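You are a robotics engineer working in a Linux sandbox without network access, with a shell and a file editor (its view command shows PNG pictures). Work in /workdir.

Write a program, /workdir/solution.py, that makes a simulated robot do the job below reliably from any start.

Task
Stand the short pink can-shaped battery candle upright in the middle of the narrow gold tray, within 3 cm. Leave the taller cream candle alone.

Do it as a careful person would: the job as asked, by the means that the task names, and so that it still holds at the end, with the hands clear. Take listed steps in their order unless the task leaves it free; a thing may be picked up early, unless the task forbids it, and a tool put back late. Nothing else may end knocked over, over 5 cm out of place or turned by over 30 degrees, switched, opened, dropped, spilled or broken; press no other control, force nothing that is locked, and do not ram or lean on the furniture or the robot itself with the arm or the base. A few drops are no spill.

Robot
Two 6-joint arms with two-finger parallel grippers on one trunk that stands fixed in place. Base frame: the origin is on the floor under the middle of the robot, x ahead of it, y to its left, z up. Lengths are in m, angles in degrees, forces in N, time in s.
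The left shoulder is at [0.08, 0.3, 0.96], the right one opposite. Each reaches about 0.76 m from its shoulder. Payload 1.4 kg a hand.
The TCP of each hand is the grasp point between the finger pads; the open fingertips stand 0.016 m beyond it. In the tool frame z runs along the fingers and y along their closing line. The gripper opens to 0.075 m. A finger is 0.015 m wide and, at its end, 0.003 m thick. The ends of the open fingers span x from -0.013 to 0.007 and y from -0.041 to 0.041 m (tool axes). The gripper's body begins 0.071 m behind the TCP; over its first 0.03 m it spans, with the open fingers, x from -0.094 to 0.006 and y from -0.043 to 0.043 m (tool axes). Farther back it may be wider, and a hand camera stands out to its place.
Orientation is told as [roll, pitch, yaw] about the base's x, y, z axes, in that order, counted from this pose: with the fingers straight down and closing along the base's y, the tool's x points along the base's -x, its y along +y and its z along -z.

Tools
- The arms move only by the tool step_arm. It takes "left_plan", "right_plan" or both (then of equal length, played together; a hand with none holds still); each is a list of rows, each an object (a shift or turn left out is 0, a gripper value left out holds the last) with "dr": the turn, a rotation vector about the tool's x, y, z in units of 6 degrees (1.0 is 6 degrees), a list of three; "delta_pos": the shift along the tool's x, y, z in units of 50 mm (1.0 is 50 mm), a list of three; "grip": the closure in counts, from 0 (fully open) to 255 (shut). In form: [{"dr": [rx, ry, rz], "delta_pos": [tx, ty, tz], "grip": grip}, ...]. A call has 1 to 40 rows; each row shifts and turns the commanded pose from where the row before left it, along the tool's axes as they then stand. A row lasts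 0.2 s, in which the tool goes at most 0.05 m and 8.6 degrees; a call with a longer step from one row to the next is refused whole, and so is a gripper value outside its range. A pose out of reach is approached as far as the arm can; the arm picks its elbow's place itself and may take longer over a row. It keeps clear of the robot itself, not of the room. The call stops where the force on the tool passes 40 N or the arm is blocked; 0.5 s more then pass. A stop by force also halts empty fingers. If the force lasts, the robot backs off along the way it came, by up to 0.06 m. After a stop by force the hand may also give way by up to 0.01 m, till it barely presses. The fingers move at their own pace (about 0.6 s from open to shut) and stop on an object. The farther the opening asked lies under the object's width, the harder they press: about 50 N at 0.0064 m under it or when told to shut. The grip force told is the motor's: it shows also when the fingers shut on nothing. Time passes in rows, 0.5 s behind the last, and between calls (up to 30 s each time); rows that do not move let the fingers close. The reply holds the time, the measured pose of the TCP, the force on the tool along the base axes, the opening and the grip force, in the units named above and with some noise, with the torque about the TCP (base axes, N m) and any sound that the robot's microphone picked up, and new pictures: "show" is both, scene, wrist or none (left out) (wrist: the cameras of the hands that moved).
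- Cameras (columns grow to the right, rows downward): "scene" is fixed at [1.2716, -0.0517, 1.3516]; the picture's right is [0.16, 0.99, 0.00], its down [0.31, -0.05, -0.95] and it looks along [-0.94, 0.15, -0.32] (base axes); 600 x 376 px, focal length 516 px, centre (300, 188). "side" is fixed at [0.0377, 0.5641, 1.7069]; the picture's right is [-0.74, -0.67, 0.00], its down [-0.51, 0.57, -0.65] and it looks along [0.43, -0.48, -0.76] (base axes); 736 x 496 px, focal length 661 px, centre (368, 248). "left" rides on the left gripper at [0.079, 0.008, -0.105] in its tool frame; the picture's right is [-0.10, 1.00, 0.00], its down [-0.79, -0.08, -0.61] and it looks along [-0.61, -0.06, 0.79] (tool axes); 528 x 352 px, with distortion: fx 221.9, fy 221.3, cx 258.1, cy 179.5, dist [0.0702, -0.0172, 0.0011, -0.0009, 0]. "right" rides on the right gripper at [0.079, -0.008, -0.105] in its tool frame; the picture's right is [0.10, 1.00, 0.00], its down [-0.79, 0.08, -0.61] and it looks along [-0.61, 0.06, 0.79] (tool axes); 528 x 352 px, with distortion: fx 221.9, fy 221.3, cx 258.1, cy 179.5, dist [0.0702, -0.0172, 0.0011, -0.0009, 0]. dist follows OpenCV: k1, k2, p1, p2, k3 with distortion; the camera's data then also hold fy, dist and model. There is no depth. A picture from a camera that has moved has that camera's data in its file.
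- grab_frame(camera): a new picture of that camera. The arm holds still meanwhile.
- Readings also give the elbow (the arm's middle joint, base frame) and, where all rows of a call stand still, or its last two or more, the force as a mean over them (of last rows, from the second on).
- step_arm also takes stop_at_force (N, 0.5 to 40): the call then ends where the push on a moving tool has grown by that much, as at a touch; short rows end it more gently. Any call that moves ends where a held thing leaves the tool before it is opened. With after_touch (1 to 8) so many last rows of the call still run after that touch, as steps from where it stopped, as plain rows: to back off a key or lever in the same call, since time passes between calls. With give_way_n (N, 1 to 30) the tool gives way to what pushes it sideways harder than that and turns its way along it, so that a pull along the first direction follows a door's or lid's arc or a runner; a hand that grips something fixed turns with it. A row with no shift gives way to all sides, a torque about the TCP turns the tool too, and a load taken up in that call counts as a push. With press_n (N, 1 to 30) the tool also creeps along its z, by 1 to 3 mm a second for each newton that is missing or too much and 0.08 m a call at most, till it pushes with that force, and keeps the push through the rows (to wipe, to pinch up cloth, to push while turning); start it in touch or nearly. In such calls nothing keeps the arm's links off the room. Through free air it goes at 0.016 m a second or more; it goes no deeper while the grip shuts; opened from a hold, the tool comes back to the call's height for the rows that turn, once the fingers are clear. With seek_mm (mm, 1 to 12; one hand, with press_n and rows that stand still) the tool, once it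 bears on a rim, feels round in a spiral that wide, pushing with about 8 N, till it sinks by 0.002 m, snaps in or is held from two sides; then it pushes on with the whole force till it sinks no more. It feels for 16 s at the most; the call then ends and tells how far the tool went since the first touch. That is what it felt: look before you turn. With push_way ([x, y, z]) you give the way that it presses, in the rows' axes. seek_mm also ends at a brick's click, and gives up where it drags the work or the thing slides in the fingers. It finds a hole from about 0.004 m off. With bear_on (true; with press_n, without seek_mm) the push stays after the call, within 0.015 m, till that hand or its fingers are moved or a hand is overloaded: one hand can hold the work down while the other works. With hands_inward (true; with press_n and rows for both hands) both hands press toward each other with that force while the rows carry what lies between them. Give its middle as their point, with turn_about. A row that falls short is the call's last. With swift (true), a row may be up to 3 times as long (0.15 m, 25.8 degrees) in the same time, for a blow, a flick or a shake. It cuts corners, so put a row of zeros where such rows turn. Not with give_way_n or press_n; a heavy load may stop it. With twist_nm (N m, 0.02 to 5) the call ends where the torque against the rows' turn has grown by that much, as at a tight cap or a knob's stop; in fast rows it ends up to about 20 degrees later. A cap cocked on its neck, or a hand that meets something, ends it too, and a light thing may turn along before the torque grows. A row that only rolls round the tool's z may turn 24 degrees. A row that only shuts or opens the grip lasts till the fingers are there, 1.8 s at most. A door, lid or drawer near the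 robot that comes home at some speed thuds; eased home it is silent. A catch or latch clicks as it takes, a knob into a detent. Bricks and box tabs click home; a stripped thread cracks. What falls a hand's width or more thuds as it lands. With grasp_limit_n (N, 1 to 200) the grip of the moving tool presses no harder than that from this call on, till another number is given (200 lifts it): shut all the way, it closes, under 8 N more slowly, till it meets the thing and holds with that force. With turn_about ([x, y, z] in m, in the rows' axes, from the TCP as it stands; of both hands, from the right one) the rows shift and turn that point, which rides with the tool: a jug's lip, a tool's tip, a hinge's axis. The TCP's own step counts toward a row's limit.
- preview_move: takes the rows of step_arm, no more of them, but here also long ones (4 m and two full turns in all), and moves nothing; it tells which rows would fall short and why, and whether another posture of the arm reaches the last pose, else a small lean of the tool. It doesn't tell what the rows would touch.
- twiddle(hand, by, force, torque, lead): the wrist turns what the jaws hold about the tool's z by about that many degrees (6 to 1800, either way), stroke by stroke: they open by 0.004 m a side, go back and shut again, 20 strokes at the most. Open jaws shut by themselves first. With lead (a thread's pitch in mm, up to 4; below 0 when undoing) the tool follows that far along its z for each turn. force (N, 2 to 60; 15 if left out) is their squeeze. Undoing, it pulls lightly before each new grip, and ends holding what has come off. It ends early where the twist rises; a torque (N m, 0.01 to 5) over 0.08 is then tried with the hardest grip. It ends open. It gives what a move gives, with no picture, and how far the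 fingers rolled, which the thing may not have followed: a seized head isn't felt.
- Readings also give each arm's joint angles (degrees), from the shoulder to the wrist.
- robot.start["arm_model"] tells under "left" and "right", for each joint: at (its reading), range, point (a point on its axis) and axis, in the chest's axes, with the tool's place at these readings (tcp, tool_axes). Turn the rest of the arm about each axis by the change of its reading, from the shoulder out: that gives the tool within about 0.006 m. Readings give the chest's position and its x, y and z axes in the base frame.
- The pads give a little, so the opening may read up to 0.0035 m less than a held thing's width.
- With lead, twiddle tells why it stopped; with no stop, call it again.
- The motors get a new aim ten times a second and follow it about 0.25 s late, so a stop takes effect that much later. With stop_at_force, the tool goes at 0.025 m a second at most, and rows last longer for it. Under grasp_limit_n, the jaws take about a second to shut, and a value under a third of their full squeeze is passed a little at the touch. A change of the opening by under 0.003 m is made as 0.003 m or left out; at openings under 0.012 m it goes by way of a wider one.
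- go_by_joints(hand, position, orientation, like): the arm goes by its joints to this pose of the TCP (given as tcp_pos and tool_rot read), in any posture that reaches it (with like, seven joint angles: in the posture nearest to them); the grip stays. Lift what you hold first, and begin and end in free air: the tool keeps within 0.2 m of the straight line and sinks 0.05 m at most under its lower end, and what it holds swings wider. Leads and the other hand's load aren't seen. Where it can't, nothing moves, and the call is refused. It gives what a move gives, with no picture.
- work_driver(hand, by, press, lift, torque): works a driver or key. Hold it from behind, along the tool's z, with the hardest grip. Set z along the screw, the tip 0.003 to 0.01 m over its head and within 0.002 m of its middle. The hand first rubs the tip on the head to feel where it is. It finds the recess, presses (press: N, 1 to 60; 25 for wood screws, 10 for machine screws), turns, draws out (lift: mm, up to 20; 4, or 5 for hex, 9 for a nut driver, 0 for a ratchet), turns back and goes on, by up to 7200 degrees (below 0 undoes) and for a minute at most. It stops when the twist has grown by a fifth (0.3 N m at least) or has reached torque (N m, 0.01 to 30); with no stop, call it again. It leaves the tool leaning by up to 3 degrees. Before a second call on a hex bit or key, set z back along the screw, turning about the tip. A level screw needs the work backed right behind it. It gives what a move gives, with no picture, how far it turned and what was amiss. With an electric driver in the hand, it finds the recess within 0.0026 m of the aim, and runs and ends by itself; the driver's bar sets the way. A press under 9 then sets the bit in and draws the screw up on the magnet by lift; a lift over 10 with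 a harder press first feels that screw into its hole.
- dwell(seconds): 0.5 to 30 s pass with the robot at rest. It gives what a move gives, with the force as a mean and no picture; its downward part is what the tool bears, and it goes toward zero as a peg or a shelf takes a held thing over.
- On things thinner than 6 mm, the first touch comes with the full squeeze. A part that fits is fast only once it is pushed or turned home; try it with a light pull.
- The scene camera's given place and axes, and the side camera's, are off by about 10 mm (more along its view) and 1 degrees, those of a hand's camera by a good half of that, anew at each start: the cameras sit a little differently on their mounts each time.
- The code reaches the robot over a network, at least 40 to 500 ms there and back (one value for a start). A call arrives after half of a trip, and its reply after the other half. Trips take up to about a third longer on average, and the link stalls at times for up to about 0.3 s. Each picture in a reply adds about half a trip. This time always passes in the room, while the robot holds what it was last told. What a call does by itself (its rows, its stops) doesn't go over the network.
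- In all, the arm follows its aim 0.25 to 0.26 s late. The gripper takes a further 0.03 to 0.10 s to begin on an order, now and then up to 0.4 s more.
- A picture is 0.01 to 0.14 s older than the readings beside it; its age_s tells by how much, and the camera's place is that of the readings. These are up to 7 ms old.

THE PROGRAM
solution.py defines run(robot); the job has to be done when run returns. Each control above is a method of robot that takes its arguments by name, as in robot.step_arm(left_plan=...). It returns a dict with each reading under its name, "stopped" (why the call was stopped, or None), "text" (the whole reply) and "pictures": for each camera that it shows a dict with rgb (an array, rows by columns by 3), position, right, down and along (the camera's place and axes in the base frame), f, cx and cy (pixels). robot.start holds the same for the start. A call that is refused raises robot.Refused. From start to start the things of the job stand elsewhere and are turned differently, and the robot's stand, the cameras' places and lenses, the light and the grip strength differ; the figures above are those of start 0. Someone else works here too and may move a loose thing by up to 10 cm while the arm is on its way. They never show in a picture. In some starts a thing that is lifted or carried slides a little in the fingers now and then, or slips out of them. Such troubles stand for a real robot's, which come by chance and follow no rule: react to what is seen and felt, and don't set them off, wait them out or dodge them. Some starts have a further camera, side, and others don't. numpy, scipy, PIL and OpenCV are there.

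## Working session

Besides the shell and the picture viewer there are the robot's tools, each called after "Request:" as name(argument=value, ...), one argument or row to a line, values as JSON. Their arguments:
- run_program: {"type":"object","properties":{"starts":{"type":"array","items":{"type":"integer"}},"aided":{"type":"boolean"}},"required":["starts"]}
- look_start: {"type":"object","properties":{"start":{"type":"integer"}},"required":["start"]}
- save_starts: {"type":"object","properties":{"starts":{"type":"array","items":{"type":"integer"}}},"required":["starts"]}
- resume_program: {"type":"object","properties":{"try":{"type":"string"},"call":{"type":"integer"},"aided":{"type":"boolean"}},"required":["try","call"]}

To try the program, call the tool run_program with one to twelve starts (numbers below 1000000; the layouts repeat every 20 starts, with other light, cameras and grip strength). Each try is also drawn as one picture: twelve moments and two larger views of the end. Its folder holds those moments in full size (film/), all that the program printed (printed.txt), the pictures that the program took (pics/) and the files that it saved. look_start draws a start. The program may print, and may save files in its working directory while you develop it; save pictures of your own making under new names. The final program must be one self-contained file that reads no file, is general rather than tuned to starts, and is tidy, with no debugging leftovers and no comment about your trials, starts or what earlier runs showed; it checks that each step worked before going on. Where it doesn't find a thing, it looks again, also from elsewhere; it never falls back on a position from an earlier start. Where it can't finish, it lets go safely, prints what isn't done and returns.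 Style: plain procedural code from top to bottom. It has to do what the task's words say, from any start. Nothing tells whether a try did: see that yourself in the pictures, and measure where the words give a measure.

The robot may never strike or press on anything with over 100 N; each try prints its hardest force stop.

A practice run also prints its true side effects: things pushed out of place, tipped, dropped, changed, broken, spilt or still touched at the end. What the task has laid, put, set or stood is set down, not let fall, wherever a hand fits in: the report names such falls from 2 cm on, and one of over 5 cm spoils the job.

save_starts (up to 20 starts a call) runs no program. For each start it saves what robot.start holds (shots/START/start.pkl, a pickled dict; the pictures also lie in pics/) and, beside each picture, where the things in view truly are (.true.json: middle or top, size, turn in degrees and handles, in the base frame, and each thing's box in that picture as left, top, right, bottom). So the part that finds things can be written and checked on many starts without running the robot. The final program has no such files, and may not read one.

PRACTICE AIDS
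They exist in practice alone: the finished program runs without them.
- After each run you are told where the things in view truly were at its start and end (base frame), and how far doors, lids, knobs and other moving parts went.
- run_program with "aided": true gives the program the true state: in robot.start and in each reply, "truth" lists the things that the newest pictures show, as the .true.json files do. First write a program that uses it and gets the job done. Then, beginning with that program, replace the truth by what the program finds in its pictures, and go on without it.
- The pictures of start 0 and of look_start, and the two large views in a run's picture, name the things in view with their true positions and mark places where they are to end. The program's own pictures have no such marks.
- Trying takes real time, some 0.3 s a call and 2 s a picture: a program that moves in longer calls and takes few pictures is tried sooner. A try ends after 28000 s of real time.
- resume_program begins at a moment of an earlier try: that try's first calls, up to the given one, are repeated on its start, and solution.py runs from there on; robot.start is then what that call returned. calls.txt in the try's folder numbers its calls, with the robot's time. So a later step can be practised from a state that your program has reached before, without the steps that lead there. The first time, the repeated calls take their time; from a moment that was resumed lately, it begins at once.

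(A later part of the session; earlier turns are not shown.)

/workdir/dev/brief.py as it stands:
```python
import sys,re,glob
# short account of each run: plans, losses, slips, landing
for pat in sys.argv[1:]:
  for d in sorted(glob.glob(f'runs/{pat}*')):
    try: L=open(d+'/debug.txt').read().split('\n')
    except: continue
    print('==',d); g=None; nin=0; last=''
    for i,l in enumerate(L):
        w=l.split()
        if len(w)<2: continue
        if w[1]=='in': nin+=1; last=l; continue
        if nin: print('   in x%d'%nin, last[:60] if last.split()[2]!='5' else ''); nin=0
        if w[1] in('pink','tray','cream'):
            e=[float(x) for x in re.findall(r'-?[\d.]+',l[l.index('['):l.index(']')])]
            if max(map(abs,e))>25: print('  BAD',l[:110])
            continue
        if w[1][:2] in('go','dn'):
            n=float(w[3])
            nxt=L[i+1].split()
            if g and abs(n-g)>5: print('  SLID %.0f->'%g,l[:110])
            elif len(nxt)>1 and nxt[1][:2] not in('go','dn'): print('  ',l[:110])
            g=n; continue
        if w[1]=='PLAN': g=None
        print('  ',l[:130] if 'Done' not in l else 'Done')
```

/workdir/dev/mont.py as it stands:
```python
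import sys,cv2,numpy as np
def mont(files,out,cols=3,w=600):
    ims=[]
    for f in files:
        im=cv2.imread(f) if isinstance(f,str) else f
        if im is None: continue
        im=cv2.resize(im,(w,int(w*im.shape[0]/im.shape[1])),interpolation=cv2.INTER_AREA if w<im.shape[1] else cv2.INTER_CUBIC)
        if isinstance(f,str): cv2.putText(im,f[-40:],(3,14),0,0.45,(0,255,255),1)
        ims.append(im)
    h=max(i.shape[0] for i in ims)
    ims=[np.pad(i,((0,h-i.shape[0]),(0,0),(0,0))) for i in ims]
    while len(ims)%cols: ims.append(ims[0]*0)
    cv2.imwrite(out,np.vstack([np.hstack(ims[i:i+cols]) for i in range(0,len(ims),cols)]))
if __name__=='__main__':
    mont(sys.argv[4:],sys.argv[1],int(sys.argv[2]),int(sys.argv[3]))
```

```bash
cd /workdir && sed -i 's/elif len(nxt)>1 and nxt\[1\]\[:2\] not in(.go.,.dn.)/elif len(nxt)>1 and nxt[1][:2] not in("go","dn","tr","no")/' dev/brief.py && python3 dev/brief.py 012; grep -h "support" runs/012*/debug.txt | awk '{k=$2; for(i=1;i<=NF;i++){if($i=="support")s=$(i+1); if($i=="rival")r=$(i+1)}; if(!(k in m)||s<m[k])m[k]=s; if(r>R[k])R[k]=r} END{for(k in m)print k,m[k],R[k]}'
```

```text
== runs/012_start100
   #8 PLAN left tray lean 40 cost 0.0 pull 0.00 cream 0.072 [0. 0.]
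   in x7 
   #59 pose z 6.6 tilt [ -6.1 -12.5] 0 [1.0, 1.5]
   #62 off [7.3 0.4 2.6] true [5. 2. 4.]
   #62 PLAN left tray lean 40 cost 0.0 pull 0.00 cream 0.343 [0. 0.]
   in x8 
   #90 pose z 2.5 tilt [-3.8 -9.4] 0 [1.1, 1.0, 1.6]
   #93 off [ 2.2 1.4 -1.5] true [6. 0. 4.]
   #93 PLAN left tray lean 40 cost 0.0 pull 0.00 cream 0.343 [0. 0.]
   in x8 
   #133 pose z 5.0 tilt [ -4.5 -11.1] 0 [1.3, 1.0, 1.7]
   #136 off [ 1.9 -16.3 1. ] true [ 1. -15. 4.]
   #136 PLAN left tray lean 40 cost 0.0 pull 0.00 cream 0.327 [0. 0.]
   in x7 
   #163 pose z -3.3 tilt [-2.3 -4.5] 0 [1.3, 1.1, 1.5]
   #166 off [-7.5 2.5 -7.3] true [5. 2. 4.]
   Done
== runs/012_start101
   #8 PLAN right tray lean 53 cost 0.2 pull 0.00 cream 0.044 [0. 0.]
   in x10 
   #52 pose z 7.3 tilt [0.1 0.8] 0 [1.7, 1.7, 1.5]
   #55 off [4.8 0.7 3.3] true [7. 4. 4.]
   Done
== runs/012_start102
   #8 PLAN left tray lean 64 cost 2.9 pull 0.03 cream 0.174 [0. 0.]
   #8 fingers 0.54 left
   in x7 
   #18 no tray 0.308522085196636
   #21 no tray 0.32972819789976543
   #28 no tray 0.18905998923491205
  SLID 70-> #28 go grip 87.1 h0.90 foot [-106.9 49.2 18.8] true [-108.9 45.6 18. ] 0 unseen w 70.4/49 q3 75 F [ 4 -4 0]
   #31 no tray 0.19052572381381638
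   #34 no tray 0.2044606137715107
   #37 no tray 0.19585355687769965
   #40 no tray 0.188890851056863
   #43 no tray 0.1843350853965899
   #46 no tray 0.17313286243593867
   #49 no tray 0.17070016324794968
   #66 pose z 6.1 tilt [-0.3 1.7] 0 [1.8, 1.4]
   #69 off [3.1 2.3 2.1] true [2. 2. 4.]
   Done
== runs/012_start103
   #8 PLAN right [520. 0. 920.] lean 40 cost 0.0 pull 0.00 cream 0.101 [0. 0.]
   in x7 
   #46 PLAN left tray lean 40 cost 0.0 pull 0.00 cream 0.250 [0. 0.]
   in x7 
   #94 pose z 4.6 tilt [-1.8 0.3] 0 [1.7, 1.7, 1.4]
  BAD #97 cream [26.7 -5.6] support 1.26 rival 0.41 {1: 1.8, 0: 1.7}
   #97 off [5.2 4. 0.6] true [4. 1. 4.]
   Done
== runs/012_start104
   #8 PLAN left tray lean 61 cost 2.0 pull 0.03 cream 0.228 [0. 0.]
   in x7 
   #52 pose z 5.1 tilt [-0.8 -3.7] 0 [1.4, 1.2, 1.0]
   #55 off [ 8.9 -2.4 1.1] true [ 4. -1. 4.]
   Done
== runs/012_start105
   #8 PLAN left tray lean 40 cost 0.0 pull 0.00 cream 0.068 [0. 0.]
   in x8 
   #57 pose z 4.2 tilt [-0.1 -0.6] 0 [1.5, 1.5, 2.0]
   #60 off [5.3 1.5 0.2] true [4. 2. 4.]
   Done
== runs/012_start106
   #8 PLAN right tray lean 52 cost 0.6 pull 0.00 cream 0.027 [0. 0.]
   in x1 #9 in 0 [ 4.2 -2.4 -9.8] E [-0.5 -1.7 0.7] m0.93 v0.87 u0.6 
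   #10 lost pink m0.48 v1.00 u5.1
   #19 PLAN left tray lean 45 cost 0.0 pull 0.00 cream 0.096 [0. 0.]
   in x7 
   #29 no tray 0.34018104027073637
   #67 pose z 3.4 tilt [1.3 1.3] 0 [1.7, 1.5, 0.9]
   #70 off [ 9.7 -4.1 -0.6] true [ 4. -1. 4.]
   Done
== runs/012_start107
   #8 PLAN left tray lean 40 cost 0.5 pull 0.00 cream 0.033 [-20. 0.]
   in x7 
   #18 no tray 0.21775234279226882
   #21 no tray 0.2025778959698087
   #24 no tray 0.22005294163935185
   #27 no tray 0.24333853528048188
   #30 no tray 0.20743539784810633
   #33 no tray 0.13128497732194536
   #63 pose z 6.3 tilt [ 1.7 -2. ] 0 [1.5, 1.6, 1.4]
   #66 off [1.7 3.6 2.3] true [2. 3. 4.]
   Done
== runs/012_start108
   #8 PLAN left tray lean 40 cost 0.0 pull 0.00 cream 0.115 [0. 0.]
   in x6 
   #52 pose z 5.1 tilt [-0.4 0.3] 0 [1.6, 1.6, 1.2]
   #55 off [0.9 1. 1.1] true [2. 1. 4.]
   Done
== runs/012_start109
   #8 PLAN left tray lean 55 cost 0.8 pull 0.03 cream 0.101 [0. 0.]
   in x8 
   #22 no tray 0.30905720472238346
   #25 no tray 0.3272739853988968
  SLID 61-> #25 go grip 88.1 h0.89 foot [-151. 116. 2.1] true [-152.1 116.3 1. ] 1 unseen w 69.5/54 q3 70 F [ 5 -4 -1]
   #36 PLAN left tray lean 42 cost 0.0 pull 0.00 cream 0.173 [0. 0.]
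   in x9 
  SLID 58-> #51 go grip 91.7 h0.96 foot [-116.1 97.4 0.2] true [-115.7 97. 0. ] 0 m0.98 v0.30 u0.3 w 70.2/45 q3 68 F [ 3 -
   #64 PLAN left tray lean 40 cost 0.0 pull 0.00 cream 0.198 [0. 0.]
   in x1 #65 in 0 [ 8.5 -6.5 -4.2] E [0.3 1.4 2.2] m0.98 v1.00 u0.6 e
   #66 lost pink m0.03 v1.00 u0.9
   #75 PLAN left tray lean 40 cost 0.0 pull 0.00 cream 0.195 [0. 0.]
   in x6 
   #96 PLAN left tray lean 40 cost 0.0 pull 0.00 cream 0.208 [0. 0.]
   in x6 
   #134 pose z 4.9 tilt [-1.4 0.4] 0 [1.7, 1.7, 1.4]
   #137 off [-1.3 2.8 0.9] true [-1. 2. 4.]
   Done
cream 0.78 0.48
pink 0.82 0.31
tray 0.37 0.34
```

Request:
run_program(
  starts=[110,111,112,113,114,115,116,117,118,119],
  aided=true,
)

```text
start 110: the program ran to its end; ended at 202 s after 204 calls; force stops 0; side effects: none; picture: runs/013_start110/film.png
truly, at the start (base frame, m): battery candle middle [0.603, -0.081, 0.976], turned -133.0 degrees; candle tray top [0.685, 0.132, 0.924], turned 104.0 degrees; battery candle middle [0.68, -0.193, 0.993], turned -90.0 degrees; pink candle button middle [0.592, -0.071, 1.01], slid to -0.0 (shut 0.0, open 0.002); cream candle button middle [0.665, -0.193, 1.045], slid to -0.0 (shut 0.0, open 0.002); gold candle tray middle [0.685, 0.132, 0.929], turned 104.0 degrees
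truly, at the end (base frame, m): battery candle middle [0.691, 0.127, 0.98], turned -87.0 degrees; candle tray top [0.685, 0.132, 0.924], turned 104.0 degrees
truly, parts that move: pink candle button slides from 0 (shut) to 2 (open) mm: -0 at the start, -0 to -0 on the way, -0 at the end; cream candle button slides from 0 (shut) to 2 (open) mm: -0 at the start, -0 to -0 on the way, -0 at the end; purple gift box lid turns from 0 (shut) to 115 (open) degrees: 0.1 at the start, 0.1 to 0.1 on the way, 0.1 at the end
#172 Done: the pink candle stands in the middle of the gold tray.

start 111: the program ran to its end; ended at 172 s after 113 calls; force stops 0; side effects: none; picture: runs/013_start111/film.png
truly, at the start (base frame, m): battery candle middle [0.558, 0.144, 0.976], turned 30.0 degrees; candle tray top [0.523, 0.402, 0.924], turned -69.0 degrees; gold candle tray middle [0.523, 0.402, 0.929], turned -69.0 degrees; pink candle button middle [0.566, 0.131, 1.01], slid to -0.0 (shut 0.0, open 0.002); battery candle middle [0.63, -0.058, 0.993], turned -90.0 degrees; cream candle button middle [0.615, -0.058, 1.045], slid to -0.0 (shut 0.0, open 0.002)
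truly, at the end (base frame, m): battery candle middle [0.528, 0.403, 0.98], turned 57.0 degrees; candle tray top [0.523, 0.402, 0.924], turned -69.0 degrees; pink candle button middle [0.54, 0.395, 1.014], slid to -0.0 (shut 0.0, open 0.002); gold candle tray middle [0.523, 0.402, 0.929], turned -69.0 degrees
truly, parts that move: pink candle button slides from 0 (shut) to 2 (open) mm: -0 at the start, -0 to -0 on the way, -0 at the end; cream candle button slides from 0 (shut) to 2 (open) mm: -0 at the start, -0 to -0 on the way, -0 at the end; purple gift box lid turns from 0 (shut) to 115 (open) degrees: 0.1 at the start, 0.1 to 0.1 on the way, 0.1 at the end
#80 Done: the pink candle stands in the middle of the gold tray.

start 112: the program ran to its end; ended at 94 s after 69 calls; force stops 0; side effects: none; picture: runs/013_start112/film.png
truly, at the start (base frame, m): battery candle middle [0.593, -0.112, 0.976], turned 62.0 degrees; candle tray top [0.615, 0.079, 0.924], turned 82.0 degrees; battery candle middle [0.633, -0.3, 0.993], turned -90.0 degrees; cream candle button middle [0.618, -0.3, 1.045], slid to -0.0 (shut 0.0, open 0.002); pink candle button middle [0.606, -0.119, 1.01], slid to -0.0 (shut 0.0, open 0.002); gold candle tray middle [0.615, 0.079, 0.929], turned 82.0 degrees
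truly, at the end (base frame, m): battery candle middle [0.619, 0.083, 0.98], turned 77.0 degrees; candle tray top [0.615, 0.079, 0.924], turned 82.0 degrees; cream candle button middle [0.618, -0.3, 1.045], slid to -0.0 (shut 0.0, open 0.002); battery candle middle [0.633, -0.3, 0.993], turned -90.0 degrees
truly, parts that move: cream candle button slides from 0 (shut) to 2 (open) mm: -0 at the start, -0 to -0 on the way, -0 at the end; pink candle button slides from 0 (shut) to 2 (open) mm: -0 at the start, -0 to -0 on the way, -0 at the end; purple gift box lid turns from 0 (shut) to 115 (open) degrees: 0.1 at the start, 0.1 to 0.1 on the way, 0.1 at the end
#50 Done: the pink candle stands in the middle of the gold tray.

start 113: the program ran to its end; ended at 211 s after 175 calls; force stops 0; side effects: none; picture: runs/013_start113/film.png
truly, at the start (base frame, m): battery candle middle [0.627, -0.115, 0.976], turned 28.0 degrees; candle tray top [0.577, 0.147, 0.924], turned 72.0 degrees; gold candle tray middle [0.577, 0.147, 0.929], turned 72.0 degrees; pink candle button middle [0.634, -0.128, 1.01], slid to -0.0 (shut 0.0, open 0.002); battery candle middle [0.691, -0.25, 0.993], turned -90.0 degrees; cream candle button middle [0.676, -0.25, 1.045], slid to -0.0 (shut 0.0, open 0.002); sponge middle [0.72, -0.4, 0.936]
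truly, at the end (base frame, m): battery candle middle [0.581, 0.148, 0.98], turned 66.0 degrees; candle tray top [0.577, 0.147, 0.924], turned 72.0 degrees
truly, parts that move: pink candle button slides from 0 (shut) to 2 (open) mm: -0 at the start, -0 to -0 on the way, -0 at the end; cream candle button slides from 0 (shut) to 2 (open) mm: -0 at the start, -0 to -0 on the way, -0 at the end; purple gift box lid turns from 0 (shut) to 115 (open) degrees: 0.1 at the start, 0.1 to 0.1 on the way, 0.1 at the end; spray bottle trigger turns from 0 (shut) to 20 (open) degrees: -0 at the start, -0 to -0 on the way, -0 at the end
#122 Done: the pink candle stands in the middle of the gold tray.

start 114: the program ran to its end; ended at 107 s after 78 calls; force stops 0; side effects: none; picture: runs/013_start114/film.png
truly, at the start (base frame, m): battery candle middle [0.529, -0.063, 0.976], turned -52.0 degrees; candle tray top [0.639, 0.205, 0.924], turned -143.0 degrees; gold candle tray middle [0.639, 0.205, 0.929], turned -143.0 degrees; pink candle button middle [0.517, -0.072, 1.01], slid to -0.0 (shut 0.0, open 0.002); battery candle middle [0.68, -0.128, 0.993], turned -90.0 degrees; cream candle button middle [0.665, -0.128, 1.045], slid to -0.0 (shut 0.0, open 0.002)
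truly, at the end (base frame, m): battery candle middle [0.644, 0.204, 0.98], turned -25.0 degrees; candle tray top [0.639, 0.205, 0.924], turned -143.0 degrees
truly, parts that move: pink candle button slides from 0 (shut) to 2 (open) mm: -0 at the start, -0 to -0 on the way, -0 at the end; cream candle button slides from 0 (shut) to 2 (open) mm: -0 at the start, -0 to -0 on the way, -0 at the end; spray bottle trigger turns from 0 (shut) to 20 (open) degrees: -0 at the start, -0 to -0 on the way, -0 at the end; purple gift box lid turns from 0 (shut) to 115 (open) degrees: 0.1 at the start, 0.1 to 0.1 on the way, 0.1 at the end
#59 Done: the pink candle stands in the middle of the gold tray.

start 115: the program ran to its end; ended at 183 s after 132 calls; force stops 0; side effects: none; picture: runs/013_start115/film.png
truly, at the start (base frame, m): battery candle middle [0.358, -0.242, 0.976], turned 84.0 degrees; candle tray top [0.471, 0.204, 0.924], turned 123.0 degrees; cream candle button middle [0.433, -0.3, 1.045], slid to -0.0 (shut 0.0, open 0.002); pink candle button middle [0.373, -0.244, 1.01], slid to -0.0 (shut 0.0, open 0.002); battery candle middle [0.448, -0.3, 0.993], turned -90.0 degrees; gold candle tray middle [0.471, 0.204, 0.929], turned 123.0 degrees; sponge middle [0.67, -0.45, 0.936]
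truly, at the end (base frame, m): battery candle middle [0.472, 0.207, 0.98], turned 134.0 degrees; candle tray top [0.471, 0.204, 0.924], turned 123.0 degrees; cream candle button middle [0.433, -0.3, 1.045], slid to -0.0 (shut 0.0, open 0.002); battery candle middle [0.448, -0.3, 0.993], turned -90.0 degrees; pink candle button middle [0.483, 0.217, 1.014], slid to -0.0 (shut 0.0, open 0.002); gold candle tray middle [0.471, 0.204, 0.929], turned 123.0 degrees
truly, parts that move: cream candle button slides from 0 (shut) to 2 (open) mm: -0 at the start, -0 to -0 on the way, -0 at the end; pink candle button slides from 0 (shut) to 2 (open) mm: -0 at the start, -0 to -0 on the way, -0 at the end; purple gift box lid turns from 0 (shut) to 115 (open) degrees: 0.1 at the start, 0.1 to 0.1 on the way, 0.1 at the end
#102 Done: the pink candle stands in the middle of the gold tray.

start 116: the program ran to its end; ended at 232 s after 140 calls; force stops 0; side effects: none; picture: runs/013_start116/film.png
truly, at the start (base frame, m): battery candle middle [0.606, -0.219, 0.976], turned 64.0 degrees; candle tray top [0.585, 0.166, 0.924], turned -86.0 degrees; gold candle tray middle [0.585, 0.166, 0.929], turned -86.0 degrees; pink candle button middle [0.619, -0.226, 1.01], slid to -0.0 (shut 0.0, open 0.002); battery candle middle [0.68, -0.331, 0.993], turned -90.0 degrees; cream candle button middle [0.665, -0.331, 1.045], slid to -0.0 (shut 0.0, open 0.002); sponge middle [0.82, -0.4, 0.936]
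truly, at the end (base frame, m): battery candle middle [0.588, 0.168, 0.98], turned 104.0 degrees; candle tray top [0.585, 0.166, 0.924], turned -86.0 degrees; cream candle button middle [0.665, -0.331, 1.045], slid to -0.0 (shut 0.0, open 0.002)
truly, parts that move: pink candle button slides from 0 (shut) to 2 (open) mm: -0 at the start, -0 to -0 on the way, -0 at the end; cream candle button slides from 0 (shut) to 2 (open) mm: -0 at the start, -0 to -0 on the way, -0 at the end; purple gift box lid turns from 0 (shut) to 115 (open) degrees: 0.1 at the start, 0.1 to 0.1 on the way, 0.1 at the end; spray bottle trigger turns from 0 (shut) to 20 (open) degrees: -0 at the start, -0 to -0 on the way, -0 at the end
#114 Done: the pink candle stands in the middle of the gold tray.

start 117: the program ran to its end; ended at 177 s after 109 calls; force stops 0; side effects: none; picture: runs/013_start117/film.png
truly, at the start (base frame, m): battery candle middle [0.627, -0.185, 0.976], turned -5.0 degrees; candle tray top [0.615, 0.042, 0.924], turned -83.0 degrees; pink candle button middle [0.626, -0.2, 1.01], slid to -0.0 (shut 0.0, open 0.002); battery candle middle [0.68, -0.394, 0.993], turned -90.0 degrees; cream candle button middle [0.665, -0.394, 1.045], slid to -0.0 (shut 0.0, open 0.002); gold candle tray middle [0.615, 0.042, 0.929], turned -83.0 degrees
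truly, at the end (base frame, m): battery candle middle [0.619, 0.044, 0.98], turned 17.0 degrees; candle tray top [0.615, 0.042, 0.924], turned -83.0 degrees; cream candle button middle [0.665, -0.394, 1.045], slid to -0.0 (shut 0.0, open 0.002)
truly, parts that move: pink candle button slides from 0 (shut) to 2 (open) mm: -0 at the start, -0 to -0 on the way, -0 at the end; cream candle button slides from 0 (shut) to 2 (open) mm: -0 at the start, -0 to -0 on the way, -0 at the end; purple gift box lid turns from 0 (shut) to 115 (open) degrees: 0.1 at the start, 0.1 to 0.1 on the way, 0.1 at the end
#78 Done: the pink candle stands in the middle of the gold tray.

start 118: the program ran to its end; ended at 135 s after 88 calls; force stops 0; side effects: none; picture: runs/013_start118/film.png
truly, at the start (base frame, m): battery candle middle [0.556, -0.152, 0.976], turned 12.0 degrees; candle tray top [0.554, 0.07, 0.924], turned -151.0 degrees; battery candle middle [0.58, -0.41, 0.993], turned -90.0 degrees; pink candle button middle [0.559, -0.167, 1.01], slid to -0.0 (shut 0.0, open 0.002); cream candle button middle [0.565, -0.41, 1.045], slid to -0.0 (shut 0.0, open 0.002); gold candle tray middle [0.554, 0.07, 0.929], turned -151.0 degrees; sponge middle [0.72, -0.4, 0.936]
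truly, at the end (base frame, m): battery candle middle [0.558, 0.073, 0.98], turned 36.0 degrees; candle tray top [0.554, 0.07, 0.924], turned -151.0 degrees; cream candle button middle [0.565, -0.41, 1.045], slid to -0.0 (shut 0.0, open 0.002); battery candle middle [0.58, -0.41, 0.993], turned -90.0 degrees
truly, parts that move: pink candle button slides from 0 (shut) to 2 (open) mm: -0 at the start, -0 to -0 on the way, -0 at the end; cream candle button slides from 0 (shut) to 2 (open) mm: -0 at the start, -0 to -0 on the way, -0 at the end; purple gift box lid turns from 0 (shut) to 115 (open) degrees: 0.1 at the start, 0.1 to 0.1 on the way, 0.1 at the end; spray bottle trigger turns from 0 (shut) to 20 (open) degrees: -0 at the start, -0 to -0 on the way, -0 at the end
#61 Done: the pink candle stands in the middle of the gold tray.

start 119: the program ran to its end; ended at 105 s after 84 calls; force stops 0; side effects: none; picture: runs/013_start119/film.png
truly, at the start (base frame, m): battery candle middle [0.365, -0.242, 0.976], turned 96.0 degrees; candle tray top [0.417, 0.094, 0.924], turned -76.0 degrees; gold candle tray middle [0.417, 0.094, 0.929], turned -76.0 degrees; cream candle button middle [0.444, -0.3, 1.045], slid to -0.0 (shut 0.0, open 0.002); pink candle button middle [0.38, -0.24, 1.01], slid to -0.0 (shut 0.0, open 0.002); battery candle middle [0.459, -0.3, 0.993], turned -90.0 degrees; orange-handled panda mug middle [0.717, 0.195, 0.96], turned -90.0 degrees; artificial tulip middle [0.686, 0.616, 0.935], turned -90.0 degrees; sponge middle [0.67, -0.45, 0.936]
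truly, at the end (base frame, m): battery candle middle [0.422, 0.093, 0.98], turned 126.0 degrees; candle tray top [0.417, 0.094, 0.924], turned -76.0 degrees; cream candle button middle [0.444, -0.3, 1.045], slid to -0.0 (shut 0.0, open 0.002); battery candle middle [0.459, -0.3, 0.993], turned -90.0 degrees; pink candle button middle [0.434, 0.101, 1.014], slid to -0.0 (shut 0.0, open 0.002)
truly, parts that move: cream candle button slides from 0 (shut) to 2 (open) mm: -0 at the start, -0 to -0 on the way, -0 at the end; pink candle button slides from 0 (shut) to 2 (open) mm: -0 at the start, -0 to -0 on the way, -0 at the end; purple gift box lid turns from 0 (shut) to 115 (open) degrees: 0.1 at the start, 0.1 to 0.1 on the way, 0.1 at the end
#66 Done: the pink candle stands in the middle of the gold tray.
```

```bash
cd /workdir && python3 dev/brief.py 013 | grep -v "no tray"; grep -h "support" runs/013*/debug.txt | awk '{k=$2; for(i=1;i<=NF;i++){if($i=="support")s=$(i+1); if($i=="rival")r=$(i+1)}; if(!(k in m)||s<m[k])m[k]=s; if(r>R[k])R[k]=r} END{for(k in m)print k,m[k],R[k]}'; grep -h "anew" runs/01[23]*/debug.txt; cat dev/show.py; grep -n "support" runs/012_start100/debug.txt; python3 dev/show.py 012_start100 54 55 56 57 58 59
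```

```text
== runs/013_start110
   #8 PLAN left tray lean 60 cost 1.7 pull 0.03 cream 0.063 [0. 0.]
   in x7 
  SLID 72-> #117 dn grip 77.5 h0.81 foot [10.6 14.2 17.7] true [10.1 14.9 19. ] 1 m1.00 v0.48 u0.4 w 70.6/48 q3 38 F [ 9 -
   #131 pose z 14.1 tilt [-3.9 15.9] 17 [1.7, 1.8, 1.7]
   #134 off [-29.2 -1.9 10.1] true [-14. 2. 12.]
   #134 PLAN left tray lean 58 cost 1.0 pull 0.00 cream 0.222 [0. 0.]
   in x7 
   #169 pose z 4.7 tilt [-0.8 1.4] 0 [1.5, 1.5, 1.6]
   #172 off [ 5. -4.8 0.7] true [ 6. -5. 4.]
   Done
== runs/013_start111
   #8 PLAN left tray lean 40 cost 0.0 pull 0.00 cream 0.110 [0. 0.]
   in x7 
  SLID 63-> #21 go grip 79.8 h0.68 foot [-214.8 48.5 -2.3] true [-209.4 57.4 -0. ] 0 unseen w 70.6/44 q3 76 F [ 5 -2 1]
   #32 PLAN left tray lean 40 cost 0.0 pull 0.00 cream 0.149 [0. 0.]
   in x7 
   #77 pose z 4.6 tilt [-0.6 0.5] 0 [1.5, 1.5]
   #80 off [4.6 0.3 0.6] true [5. 1. 4.]
   Done
== runs/013_start112
   #8 PLAN right tray lean 62 cost 2.0 pull 0.00 cream 0.087 [0. 0.]
   in x7 
   #47 pose z 5.1 tilt [0.1 1.4] 0 [1.6, 1.6, 1.4]
   #50 off [4.9 3.8 1.1] true [4. 4. 4.]
   Done
== runs/013_start113
   #8 PLAN right [476. -60. 920.] lean 45 cost 0.0 pull 0.00 cream 0.041 [0. 0.]
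   in x8 
   #45 PLAN left tray lean 40 cost 0.0 pull 0.00 cream 0.213 [0. 0.]
   in x13 
   #73 PLAN left tray lean 40 cost 0.0 pull 0.00 cream 0.214 [0. 0.]
   in x10 
  SLID 60-> #91 go grip 69.3 h0.94 foot [-151. 28.5 20.6] true [-151.9 24.7 17. ] 2 m1.00 v0.28 u1.0 w 70.7/46 q3 58 F [ 6
   #119 pose z 5.8 tilt [1.4 1.8] 0 [1.6, 1.3, 0.9]
   #122 off [ 5.1 -0.7 1.8] true [4. 1. 4.]
   Done
== runs/013_start114
   #8 PLAN left tray lean 47 cost 0.0 pull 0.00 cream 0.089 [0. 0.]
   in x7 
   #56 pose z 3.2 tilt [-0.2 -0.4] 0 [1.6, 1.3]
   #59 off [ 8.3 -2.6 -0.8] true [ 5. -1. 4.]
   Done
== runs/013_start115
   #8 PLAN left tray lean 49 cost 0.0 pull 0.00 cream 0.035 [0. 0.]
   in x7 
   #68 pose z 6.7 tilt [-6.1 5. ] 0 [1.6, 1.5]
  BAD #71 cream [18.5 26.6] support 0.92 rival 0.29 {2: 1.9}
   #71 off [-2.1 4. 2.7] true [-3. 6. 4.]
   #71 PLAN left tray lean 40 cost 0.0 pull 0.00 cream 0.388 [0. 0.]
   in x8 
   #99 pose z 6.2 tilt [-4. 3.4] 0 [1.7, 1.5]
  BAD #102 cream [17.8 26. ] support 0.96 rival 0.26 {2: 2.0}
   #102 off [1.5 0.9 2.2] true [1. 3. 4.]
   Done
== runs/013_start116
   #8 no cream 0.5484901389639222
   #17 no cream 0.4604214235575556
   #26 no cream 0.3742879847334427
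   #26 PLAN right [548. -44. 920.] lean 40 cost 0.0 pull 0.00 cream 0.964 [0. 0.]
   in x7 
   #65 PLAN left tray lean 47 cost 0.0 pull 0.00 cream 0.243 [0. 0.]
   #65 fingers 0.66 left
   in x6 
   #111 pose z 4.2 tilt [0.2 0.6] 0 [1.6, 1.2, 1.4]
   #114 off [4.9 1.3 0.2] true [3. 2. 4.]
   Done
== runs/013_start117
   #8 PLAN right tray lean 61 cost 1.7 pull 0.00 cream 0.112 [0. 0.]
   in x7 
  SLID 66-> #19 go grip 83.3 h0.79 foot [-184. 22.2 -0.4] true [-182.7 22.2 1. ] 1 m0.89 v0.50 u0.5 w 70.3/46 q3 81 F [ 1 
   #32 PLAN right tray lean 61 cost 1.7 pull 0.00 cream 0.155 [0. 0.]
   in x7 
   #75 pose z 4.2 tilt [0.5 0.3] 0 [1.5, 1.8, 1.6]
   #78 off [8.1 3.9 0.2] true [4. 2. 4.]
   Done
== runs/013_start118
   #8 PLAN right tray lean 53 cost 0.2 pull 0.00 cream 0.152 [0. 0.]
   in x1 #9 in 0 [-1.7 0.8 -9.5] E [ 0.1 -4.3 -0.2] m0.93 v1.00 u0.6 
   #10 lost pink m0.34 v1.00 u1.9
   #19 PLAN right tray lean 53 cost 0.2 pull 0.00 cream 0.151 [0. 0.]
   in x9 
   #58 pose z 5.7 tilt [-0.7 -0.2] 0 [1.2, 1.0, 1.4]
   #61 off [3.1 4.4 1.7] true [4. 3. 4.]
   Done
== runs/013_start119
   #8 PLAN left tray lean 53 cost 0.2 pull 0.00 cream 0.036 [0. 0.]
   in x8 
   #63 pose z 4.8 tilt [-0. -0.1] 0 [1.7, 1.5, 1.4]
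   #66 off [ 4.9 -1.5 0.8] true [ 5. -1. 4.]
   Done
cream 0.79 0.57
pink 0.86 0.25
tray 0.61 0.34
import sys,pickle,importlib;sys.path.insert(0,'dev')
import numpy as np,see as S,viz,cv2
from mont import mont
def load(run): return pickle.load(open(f'runs/{run}/log.pkl','rb'))
def view_of(e):
    v=S.make_view(e['picture'],e['view']['counter_colour'],e['view']['pivot']);v.update(e['view'])
    v['clear']=e['clear'].astype(np.float32)
    for k in S.SHAPES:v[k]=v[k]*v['clear']
    return v
def pic(e,i,k=1):
    v=view_of(e)
    im=viz.draw(S,v,e['kind'],e['fit']['state'],None,k) if e['fit'] else np.ascontiguousarray(e['picture']['rgb'][...,::-1])
    if 'hand' in v: im=np.ascontiguousarray(im[::-1,::-1])
    cv2.putText(im,f"{i} {e['tag']} {e['kind']}",(3,14),0,.5,(0,255,255),1);return im
if __name__=='__main__':
    L=load(sys.argv[1])
    if len(sys.argv)==2: print(' '.join(f"{i}:{e['tag']}/{e['kind']}" for i,e in enumerate(L)))
    else: mont([pic(L[int(i)],i) for i in sys.argv[2:]],'dev/a.png',3,528)
1:#2 tray [ 1. 14.7] support 1.35 rival 0.30 {2: 1.7, 1: 1.8}
2:#5 pink [-3. 12.] support 1.70 rival 0.07 {2: 1.2, 1: 1.9, 0: 1.7}
3:#8 cream [-4.5 12.4] support 2.20 rival 0.34 {2: 1.7, 1: 1.8, 0: 1.9}
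12:#18 tray [ 0.9 14.7] support 0.58 rival 0.16 {0: 1.7}
14:#21 tray [ 0.9 14.6] support 0.57 rival 0.15 {0: 1.7}
32:#56 tray [ 1.1 13.3] support 0.78 rival 0.11 {2: 1.6, 1: 1.3}
33:#59 pink [-7.4 16.8] support 0.82 rival 0.25 {2: 1.4, 1: 1.1, 0: 1.4}
35:#62 cream [-0.2 13.2] support 2.24 rival 0.30 {2: 1.7, 1: 1.8, 0: 2.0}
53:#87 tray [ 1.9 12.9] support 0.81 rival 0.10 {2: 1.6, 1: 1.3}
54:#90 pink [-5.9 15.8] support 0.83 rival 0.24 {2: 1.5, 1: 1.0, 0: 1.3}
56:#93 cream [ 0.1 13.4] support 2.24 rival 0.35 {2: 1.6, 1: 1.9, 0: 1.9}
80:#130 tray [ 0.7 14.4] support 0.79 rival 0.10 {2: 1.6, 1: 1.3}
81:#133 pink [-6.4 16.2] support 0.90 rival 0.20 {2: 1.5, 1: 1.1, 0: 1.4}
83:#136 cream [-3.3 12.5] support 2.19 rival 0.27 {2: 1.7, 1: 1.8, 0: 1.9}
100:#160 tray [ 2.6 13.1] support 0.80 rival 0.12 {2: 1.6, 1: 1.3}
101:#163 pink [ 1.7 13. ] support 0.97 rival 0.00 {2: 1.4, 1: 1.3, 0: 1.3}
103:#166 cream [-2. 11.6] support 2.18 rival 0.36 {2: 1.7, 1: 1.8, 0: 1.9}
```

View /workdir/dev/a.png

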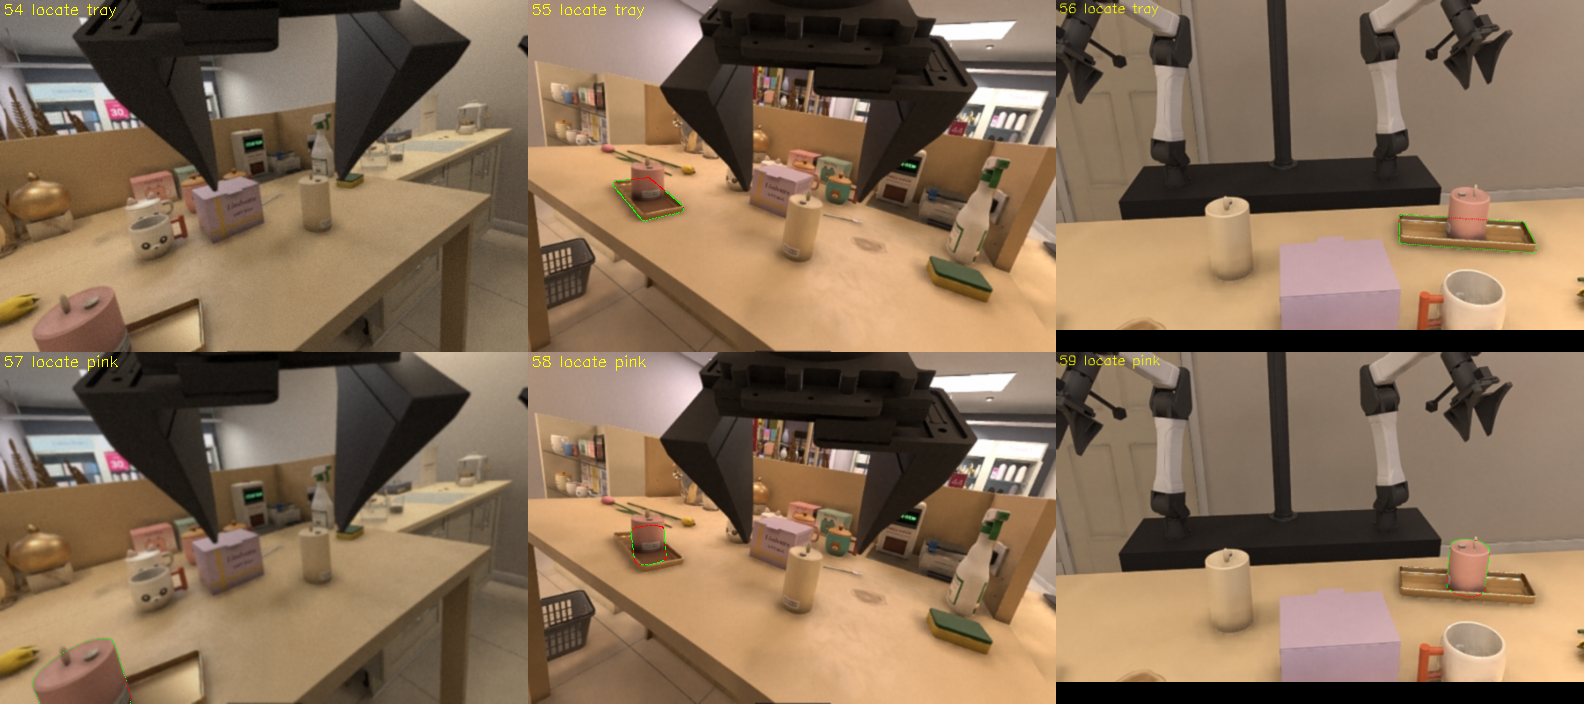

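```bash
cd /workdir && python3 dev/show.py 013_start116 6 7 8 15 16 17 24 25 26; grep -v "no tray" runs/013_start110/debug.txt | cut -c1-175 | sed -n 10,95p
```

```text
#14 in 4 [-0.4 -0.5 0.1] E [ 2.2 3.4 -0.4] m0.92 v1.00 u0.3 est-true [-1.4 -6.5 0.1] w 74.9/0 q3 57 F [-6 5 -2]
#15 in 5 [-0.8 0.3 0.6] E [ 2. 3.5 -0.6] m0.93 v1.00 u0.6 est-true [-1.5 -6.7 0.1] w 74.9/0 q3 42 F [-7 6 -3]
#17 go grip 65.2 h0.89 foot [-173.7 142.6 12.3] true [-175. 142.4 13. ] 3 m0.84 v0.25 u0.4 w 70.6/49 q3 35 F [-7 5 -4]
#19 go grip 65.3 h0.86 foot [-142.3 118.4 10. ] true [-142.4 120.6 11. ] 3 m0.90 v0.36 u1.1 w 70.6/50 q3 44 F [ 8 -6 0]
#21 go grip 69.6 h0.84 foot [-114.1 90.8 21. ] true [-110.3 97.4 24. ] 2 m0.94 v0.30 u0.4 w 70.6/49 q3 49 F [ 6 -4 0]
#23 go grip 69.4 h0.88 foot [-111. 93. 47.1] true [-108.1 97.8 49. ] 1 m0.94 v0.26 u0.4 w 70.6/49 q3 33 F [ 1 -1 -1]
#25 go grip 69.7 h0.88 foot [-96.2 83. 23.4] true [-95.3 85.3 26. ] 1 m0.98 v0.25 u1.4 w 70.6/49 q3 35 F [ 2 -1 1]
#27 go grip 71.1 h0.83 foot [-77.4 70. 22.8] true [-75.8 72.9 27. ] 1 m1.00 v0.22 u0.2 w 70.6/50 q3 34 F [-12 5 -7]
#29 go grip 72.1 h0.88 foot [-56.2 63.9 22.6] true [-56.1 65.5 26. ] 2 m1.00 v0.21 u0.2 w 70.6/49 q3 33 F [ 8 -4 1]
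#31 go grip 72.3 h0.88 foot [-39.1 54.9 26.4] true [-37. 55.4 29. ] 2 m0.99 v0.21 u0.7 w 70.6/50 q3 34 F [-3 0 -4]
#33 go grip 74.4 h0.84 foot [-25.9 42.2 41.8] true [-22.7 43.3 43. ] 1 m1.00 v0.31 u0.7 w 70.6/49 q3 30 F [11 -5 3]
#35 go grip 72.1 h0.86 foot [-8.4 34.2 30.3] true [-7.6 34.1 32. ] 2 m1.00 v0.41 u0.4 w 70.6/49 q3 32 F [-5 1 -3]
#37 go grip 72.0 h0.87 foot [ 3.7 25.3 30. ] true [ 4.4 24.7 32. ] 2 m1.00 v0.44 u0.4 w 70.6/49 q3 32 F [-6 1 -3]
#39 go grip 72.0 h0.87 foot [ 7. 14.8 29.3] true [ 9.2 15.2 31. ] 1 m1.00 v0.43 u0.4 w 70.6/48 q3 30 F [-8 1 -4]
#41 go grip 72.1 h0.86 foot [11. 18.4 16.2] true [10.6 16.9 18. ] 2 m1.00 v0.53 u0.6 w 70.6/49 q3 33 F [10 -4 2]
#43 go grip 72.0 h0.86 foot [12.8 20.8 22.9] true [12.3 19.5 24. ] 2 m1.00 v0.50 u0.4 w 70.6/49 q3 35 F [12 -4 1]
#45 go grip 72.2 h0.87 foot [10.3 17.5 49.4] true [11.1 18.8 52. ] 1 m1.00 v0.33 u0.7 w 70.6/50 q3 28 F [-10 3 -7]
#47 go grip 72.4 h0.85 foot [12. 18.4 24.5] true [10.6 16.9 26. ] 2 m0.99 v0.48 u0.6 w 70.6/49 q3 30 F [ 1 0 -1]
#49 go grip 72.6 h0.87 foot [12.1 18.8 26.3] true [10.8 17.8 28. ] 2 m1.00 v0.47 u0.7 w 70.6/49 q3 29 F [-4 0 -4]
#51 go grip 76.0 h0.90 foot [11.5 18. 31.2] true [11.8 17.6 31. ] 2 m0.99 v0.44 u3.7 w 70.6/49 q3 23 F [-7 3 -4]
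#53 go grip 72.3 h0.86 foot [13.9 20.1 15.7] true [12.1 18.5 18. ] 3 m0.99 v0.54 u2.3 w 70.6/49 q3 28 F [12 -4 2]
#55 go grip 72.5 h0.85 foot [14.3 20.3 28.8] true [13.3 19.3 30. ] 1 m1.00 v0.48 u0.6 w 70.6/49 q3 34 F [11 -3 2]
#57 go grip 72.9 h0.88 foot [12.4 17.1 42. ] true [12.1 18.5 44. ] 0 m0.98 v0.37 u1.0 w 70.6/49 q3 32 F [-10 3 -5]
#59 go grip 72.5 h0.87 foot [ 9.8 16.7 31.6] true [ 9.6 17.1 33. ] 1 m1.00 v0.43 u0.4 w 70.6/49 q3 31 F [-1 1 0]
#61 go grip 72.2 h0.89 foot [10.3 16.6 16.4] true [ 9.1 15.2 18. ] 2 m1.00 v0.52 u0.5 w 70.6/49 q3 33 F [ 8 -1 1]
#63 go grip 72.3 h0.89 foot [11.2 20.1 31.9] true [10.1 19.1 33. ] 2 m1.00 v0.44 u0.2 w 70.6/49 q3 31 F [-2 1 -4]
#65 go grip 72.3 h0.88 foot [10.2 18.8 36. ] true [ 9.9 18.1 37. ] 1 m1.00 v0.41 u0.2 w 70.6/49 q3 30 F [-6 2 -4]
#67 go grip 72.3 h0.81 foot [ 9.8 17.9 26.4] true [ 8.7 17.4 28. ] 2 m0.99 v0.46 u0.4 w 70.6/49 q3 31 F [2 0 1]
#69 go grip 72.2 h0.89 foot [ 8.7 16.3 30.7] true [ 8.2 15.4 32. ] 1 m1.00 v0.43 u0.2 w 70.6/49 q3 29 F [-8 2 -5]
#71 go grip 72.0 h0.87 foot [ 9.6 17.9 16.5] true [ 8.4 16.4 18. ] 2 m1.00 v0.52 u0.4 w 70.6/49 q3 32 F [ 3 0 -1]
#73 go grip 72.2 h0.83 foot [10.5 19.6 27. ] true [ 8.9 18.3 28. ] 2 m1.00 v0.47 u0.4 w 70.6/49 q3 32 F [ 2 -1 -2]
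#75 go grip 72.3 h0.89 foot [10.3 19.4 41. ] true [10.4 20. 43. ] 1 m0.99 v0.38 u0.6 w 70.6/49 q3 30 F [-8 2 -5]
#77 go grip 72.1 h0.88 foot [10.6 19.7 17.9] true [ 8.9 18.3 19. ] 2 m1.00 v0.52 u0.5 w 70.6/49 q3 33 F [ 5 -1 0]
#79 go grip 72.2 h0.86 foot [ 9.7 18.3 21. ] true [ 8.7 17.4 22. ] 2 m1.00 v0.50 u0.5 w 70.6/49 q3 35 F [14 -3 2]
#81 go grip 72.2 h0.90 foot [ 9.5 18.1 34.1] true [ 8.7 17.4 35. ] 1 m1.00 v0.41 u0.4 w 70.6/49 q3 33 F [-1 1 -3]
#83 go grip 71.9 h0.88 foot [ 7.8 14.3 43.3] true [ 8.2 15.4 46. ] 1 m0.99 v0.34 u0.5 w 70.6/49 q3 31 F [-9 2 -5]
#85 go grip 72.1 h0.81 foot [ 9.6 17.9 26.1] true [ 8.4 16.4 28. ] 2 m1.00 v0.46 u0.5 w 70.6/49 q3 30 F [-6 1 -3]
#87 go grip 72.2 h0.88 foot [ 8.1 16. 30.5] true [ 8.2 15.4 32. ] 1 m1.00 v0.43 u0.3 w 70.6/49 q3 29 F [-8 2 -5]
#89 go grip 71.9 h0.89 foot [ 9.7 18.2 15.9] true [ 8.4 16.4 18. ] 3 m1.00 v0.52 u0.3 w 70.6/49 q3 31 F [-8 2 -6]
#91 go grip 72.1 h0.84 foot [11.1 19.8 21.8] true [ 9.9 18.1 23. ] 2 m1.00 v0.50 u0.2 w 70.6/49 q3 34 F [-3 0 -3]
#93 go grip 71.9 h0.87 foot [10.1 17.8 40.9] true [ 9.9 18.1 43. ] 0 m1.00 v0.37 u0.4 w 70.6/49 q3 32 F [-3 0 -4]
#95 go grip 72.4 h0.89 foot [ 9.4 16.8 35.5] true [ 9.4 16.1 37. ] 1 m1.00 v0.40 u0.3 w 70.6/49 q3 29 F [ 4 -1 1]
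#97 go grip 71.8 h0.89 foot [ 9.7 17.2 16.1] true [ 7.9 14.5 17. ] 3 m1.00 v0.51 u0.4 w 70.6/49 q3 33 F [-6 1 -5]
#99 go grip 71.6 h0.88 foot [10.8 18.1 20.5] true [ 9.4 16.1 22. ] 2 m1.00 v0.50 u0.2 w 70.6/49 q3 37 F [-4 1 -4]
#101 go grip 72.0 h0.86 foot [10.3 16.4 44.9] true [10.6 16.9 47. ] 0 m1.00 v0.34 u0.3 w 70.6/49 q3 33 F [-5 2 -4]
#103 go grip 72.2 h0.91 foot [ 9.4 15.9 34.4] true [ 9.1 15.2 36. ] 1 m1.00 v0.41 u0.3 w 70.6/49 q3 33 F [-3 0 0]
#105 go grip 72.5 h0.77 foot [ 7. 11.8 22. ] true [ 6.9 10.6 23. ] 2 m0.99 v0.46 u0.6 w 70.6/49 q3 30 F [ 8 -3 1]
#107 go grip 71.9 h0.87 foot [ 9.9 15.5 15.8] true [ 8.6 13.2 17. ] 3 m0.99 v0.51 u0.4 w 70.6/49 q3 31 F [ 2 -1 -3]
#109 go grip 71.9 h0.83 foot [10.6 16.5 26.8] true [ 9.1 15.2 28. ] 2 m1.00 v0.46 u0.2 w 70.6/49 q3 32 F [-2 1 -5]
#111 go grip 72.5 h0.85 foot [ 7.8 12. 51.1] true [ 8.6 13.2 53. ] 1 m0.94 v0.29 u0.6 w 70.6/50 q3 28 F [ 5 -1 2]
#113 go grip 72.3 h0.87 foot [10. 15.2 18. ] true [ 8.6 13.2 20. ] 2 m1.00 v0.50 u0.4 w 70.6/49 q3 32 F [ 4 -1 0]
#115 go grip 72.3 h0.88 foot [10. 15. 16.2] true [ 8.6 13.2 18. ] 2 m1.00 v0.52 u0.4 w 70.6/48 q3 34 F [ 5 -1 -2]
#117 dn grip 77.5 h0.81 foot [10.6 14.2 17.7] true [10.1 14.9 19. ] 1 m1.00 v0.48 u0.4 w 70.6/48 q3 38 F [ 9 -2 2]
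#119 dn grip 77.9 h0.84 foot [ 9.8 13.3 17.4] true [10.1 14.9 19. ] 2 m0.99 v0.47 u0.6 w 70.6/50 q3 43 F [ 8 -2 4]
#121 dn grip 78.0 h0.85 foot [ 9.4 13.1 17.5] true [10.4 15.9 20. ] 3 m1.00 v0.46 u0.3 w 70.6/49 q3 48 F [ 8 -2 2]
#123 dn grip 78.1 h0.84 foot [ 9.6 13. 17.4] true [10.6 16.9 21. ] 5 m1.00 v0.45 u0.4 w 70.6/49 q3 52 F [ 6 -2 5]
#125 dn grip 77.8 h0.83 foot [ 9.2 12.9 17.3] true [11.8 17.6 21. ] 6 m1.00 v0.45 u0.3 w 70.6/49 q3 56 F [6 0 5]
#128 tray [-3.8 0.4] support 1.54 rival 0.00 {2: 1.7, 1: 1.6, 0: 1.5}
#131 pink [2.3 1.8] support 0.90 rival 0.00 {2: 1.0, 1: 1.6, 0: 1.3}
#131 pose z 14.1 tilt [-3.9 15.9] 17 [1.7, 1.8, 1.7]
#134 cream [1.1 1.9] support 1.05 rival 0.24 {2: 1.5, 1: 1.7}
#134 off [-29.2 -1.9 10.1] true [-14. 2. 12.]
#134 PLAN left tray lean 58 cost 1.0 pull 0.00 cream 0.222 [0. 0.]
#135 in 0 [-6.5 5.2 -4.9] E [ 1.5 3. -0.8] m0.83 v0.95 u0.6 est-true [-19. -8.3 2.5] w 74.9/0 q3 42 F [ 0 -1 1]
#136 in 1 [ 0.4 -0.4 10.7] E [ 1.7 2. -0.9] m0.88 v1.00 u0.9 est-true [-18. -8.8 2.7] w 74.9/0 q3 84 F [ 1 -1 0]
#137 in 2 [ 3.9 -7.4 -6.8] E [ 1.3 1.9 -2.1] m0.89 v1.00 u0.9 est-true [-18.1 -10.8 2.7] w 74.9/0 q3 80 F [-5 1 -2]
#138 in 2 [-1.7 -1.8 -0.7] E [ 1.3 1.8 -2.2] m0.94 v1.00 u0.2 est-true [-18.1 -11. 2.7] w 74.9/0 q3 79 F [-5 2 -1]
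#139 in 3 [-0.7 0.5 -3. ] E [ 1.4 1.8 -2.1] m0.94 v1.00 u0.4 est-true [-18.3 -10.8 2.7] w 74.9/0 q3 72 F [-6 3 -2]
#140 in 4 [-0.3 0.8 0. ] E [ 1.5 1.7 -1.9] m0.82 v1.00 u0.4 est-true [-18.1 -10.6 2.7] w 74.9/0 q3 67 F [-5 2 -1]
#141 in 5 [0.5 0.1 0.1] E [ 1.4 1.6 -2. ] m0.95 v1.00 u0.2 est-true [-18.1 -10.7 2.7] w 74.9/0 q3 56 F [-8 2 -2]
#143 go grip 65.3 h0.41 foot [ 7.2 33.8 22.9] true [ 7.2 16.8 28. ] 20 m0.99 v0.43 u0.6 w 71.0/52 q3 44 F [-9 2 -5]
#145 go grip 63.6 h0.88 foot [ 4.1 14.7 7. ] true [ 0.5 1.9 14. ] 15 m0.98 v0.47 u0.6 w 71.0/52 q3 48 F [ 6 -1 1]
#147 go grip 63.8 h0.93 foot [ 4.7 14.4 22.3] true [ 1.4 9.9 26. ] 6 m0.94 v0.43 u0.7 w 71.0/52 q3 69 F [ 7 -2 0]
#149 go grip 63.4 h0.94 foot [ 1.6 2.7 48.4] true [-4.4 -1. 50. ] 4 m0.98 v0.37 u1.3 w 71.0/53 q3 62 F [-9 2 -4]
#151 dn grip 63.6 h0.97 foot [ 1.1 1. 36.1] true [-4.8 -2.9 38. ] 5 m0.88 v0.33 u0.6 w 71.0/52 q3 62 F [-7 1 -4]
#153 dn grip 63.6 h0.96 foot [-1.5 -2.5 35.2] true [-6.5 -5.6 37. ] 4 m0.90 v0.33 u0.4 w 71.0/52 q3 62 F [0 0 0]
#155 dn grip 63.6 h0.95 foot [-1.5 0.2 18.5] true [-6.1 -3.7 21. ] 5 m0.90 v0.42 u0.5 w 71.0/53 q3 65 F [ 3 -1 -1]
#157 dn grip 63.8 h0.92 foot [0.2 0.6 9.6] true [-6.1 -3.7 12. ] 5 m0.89 v0.47 u0.6 w 71.0/52 q3 67 F [ 4 -1 0]
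#159 dn grip 63.4 h0.90 foot [-1.4 0.1 9.1] true [-6.1 -3.7 11. ] 5 m0.92 v0.47 u0.3 w 71.0/52 q3 67 F [ 1 -1 0]
#161 dn grip 63.7 h0.74 foot [-2.1 -0.3 5.6] true [-6.3 -4.6 8. ] 5 m0.90 v0.49 u0.8 w 71.0/52 q3 68 F [2 0 1]
#163 dn grip 63.4 h0.71 foot [-3.7 -2.8 4.5] true [-6.5 -5.6 6. ] 4 m0.94 v0.49 u0.5 w 71.0/52 q3 69 F [ 4 -1 1]
#166 tray [-2.2 -0.1] support 1.61 rival 0.00 {2: 1.7, 1: 1.6, 0: 1.6}
#169 pink [-2.8 0.2] support 1.41 rival 0.00 {2: 1.7, 1: 1.5, 0: 1.5}
#169 pose z 4.7 tilt [-0.8 1.4] 0 [1.5, 1.5, 1.6]
#172 cream [0.4 0.6] support 1.02 rival 0.32 {2: 1.5, 1: 1.7}
#172 off [ 5. -4.8 0.7] true [ 6. -5. 4.]
```

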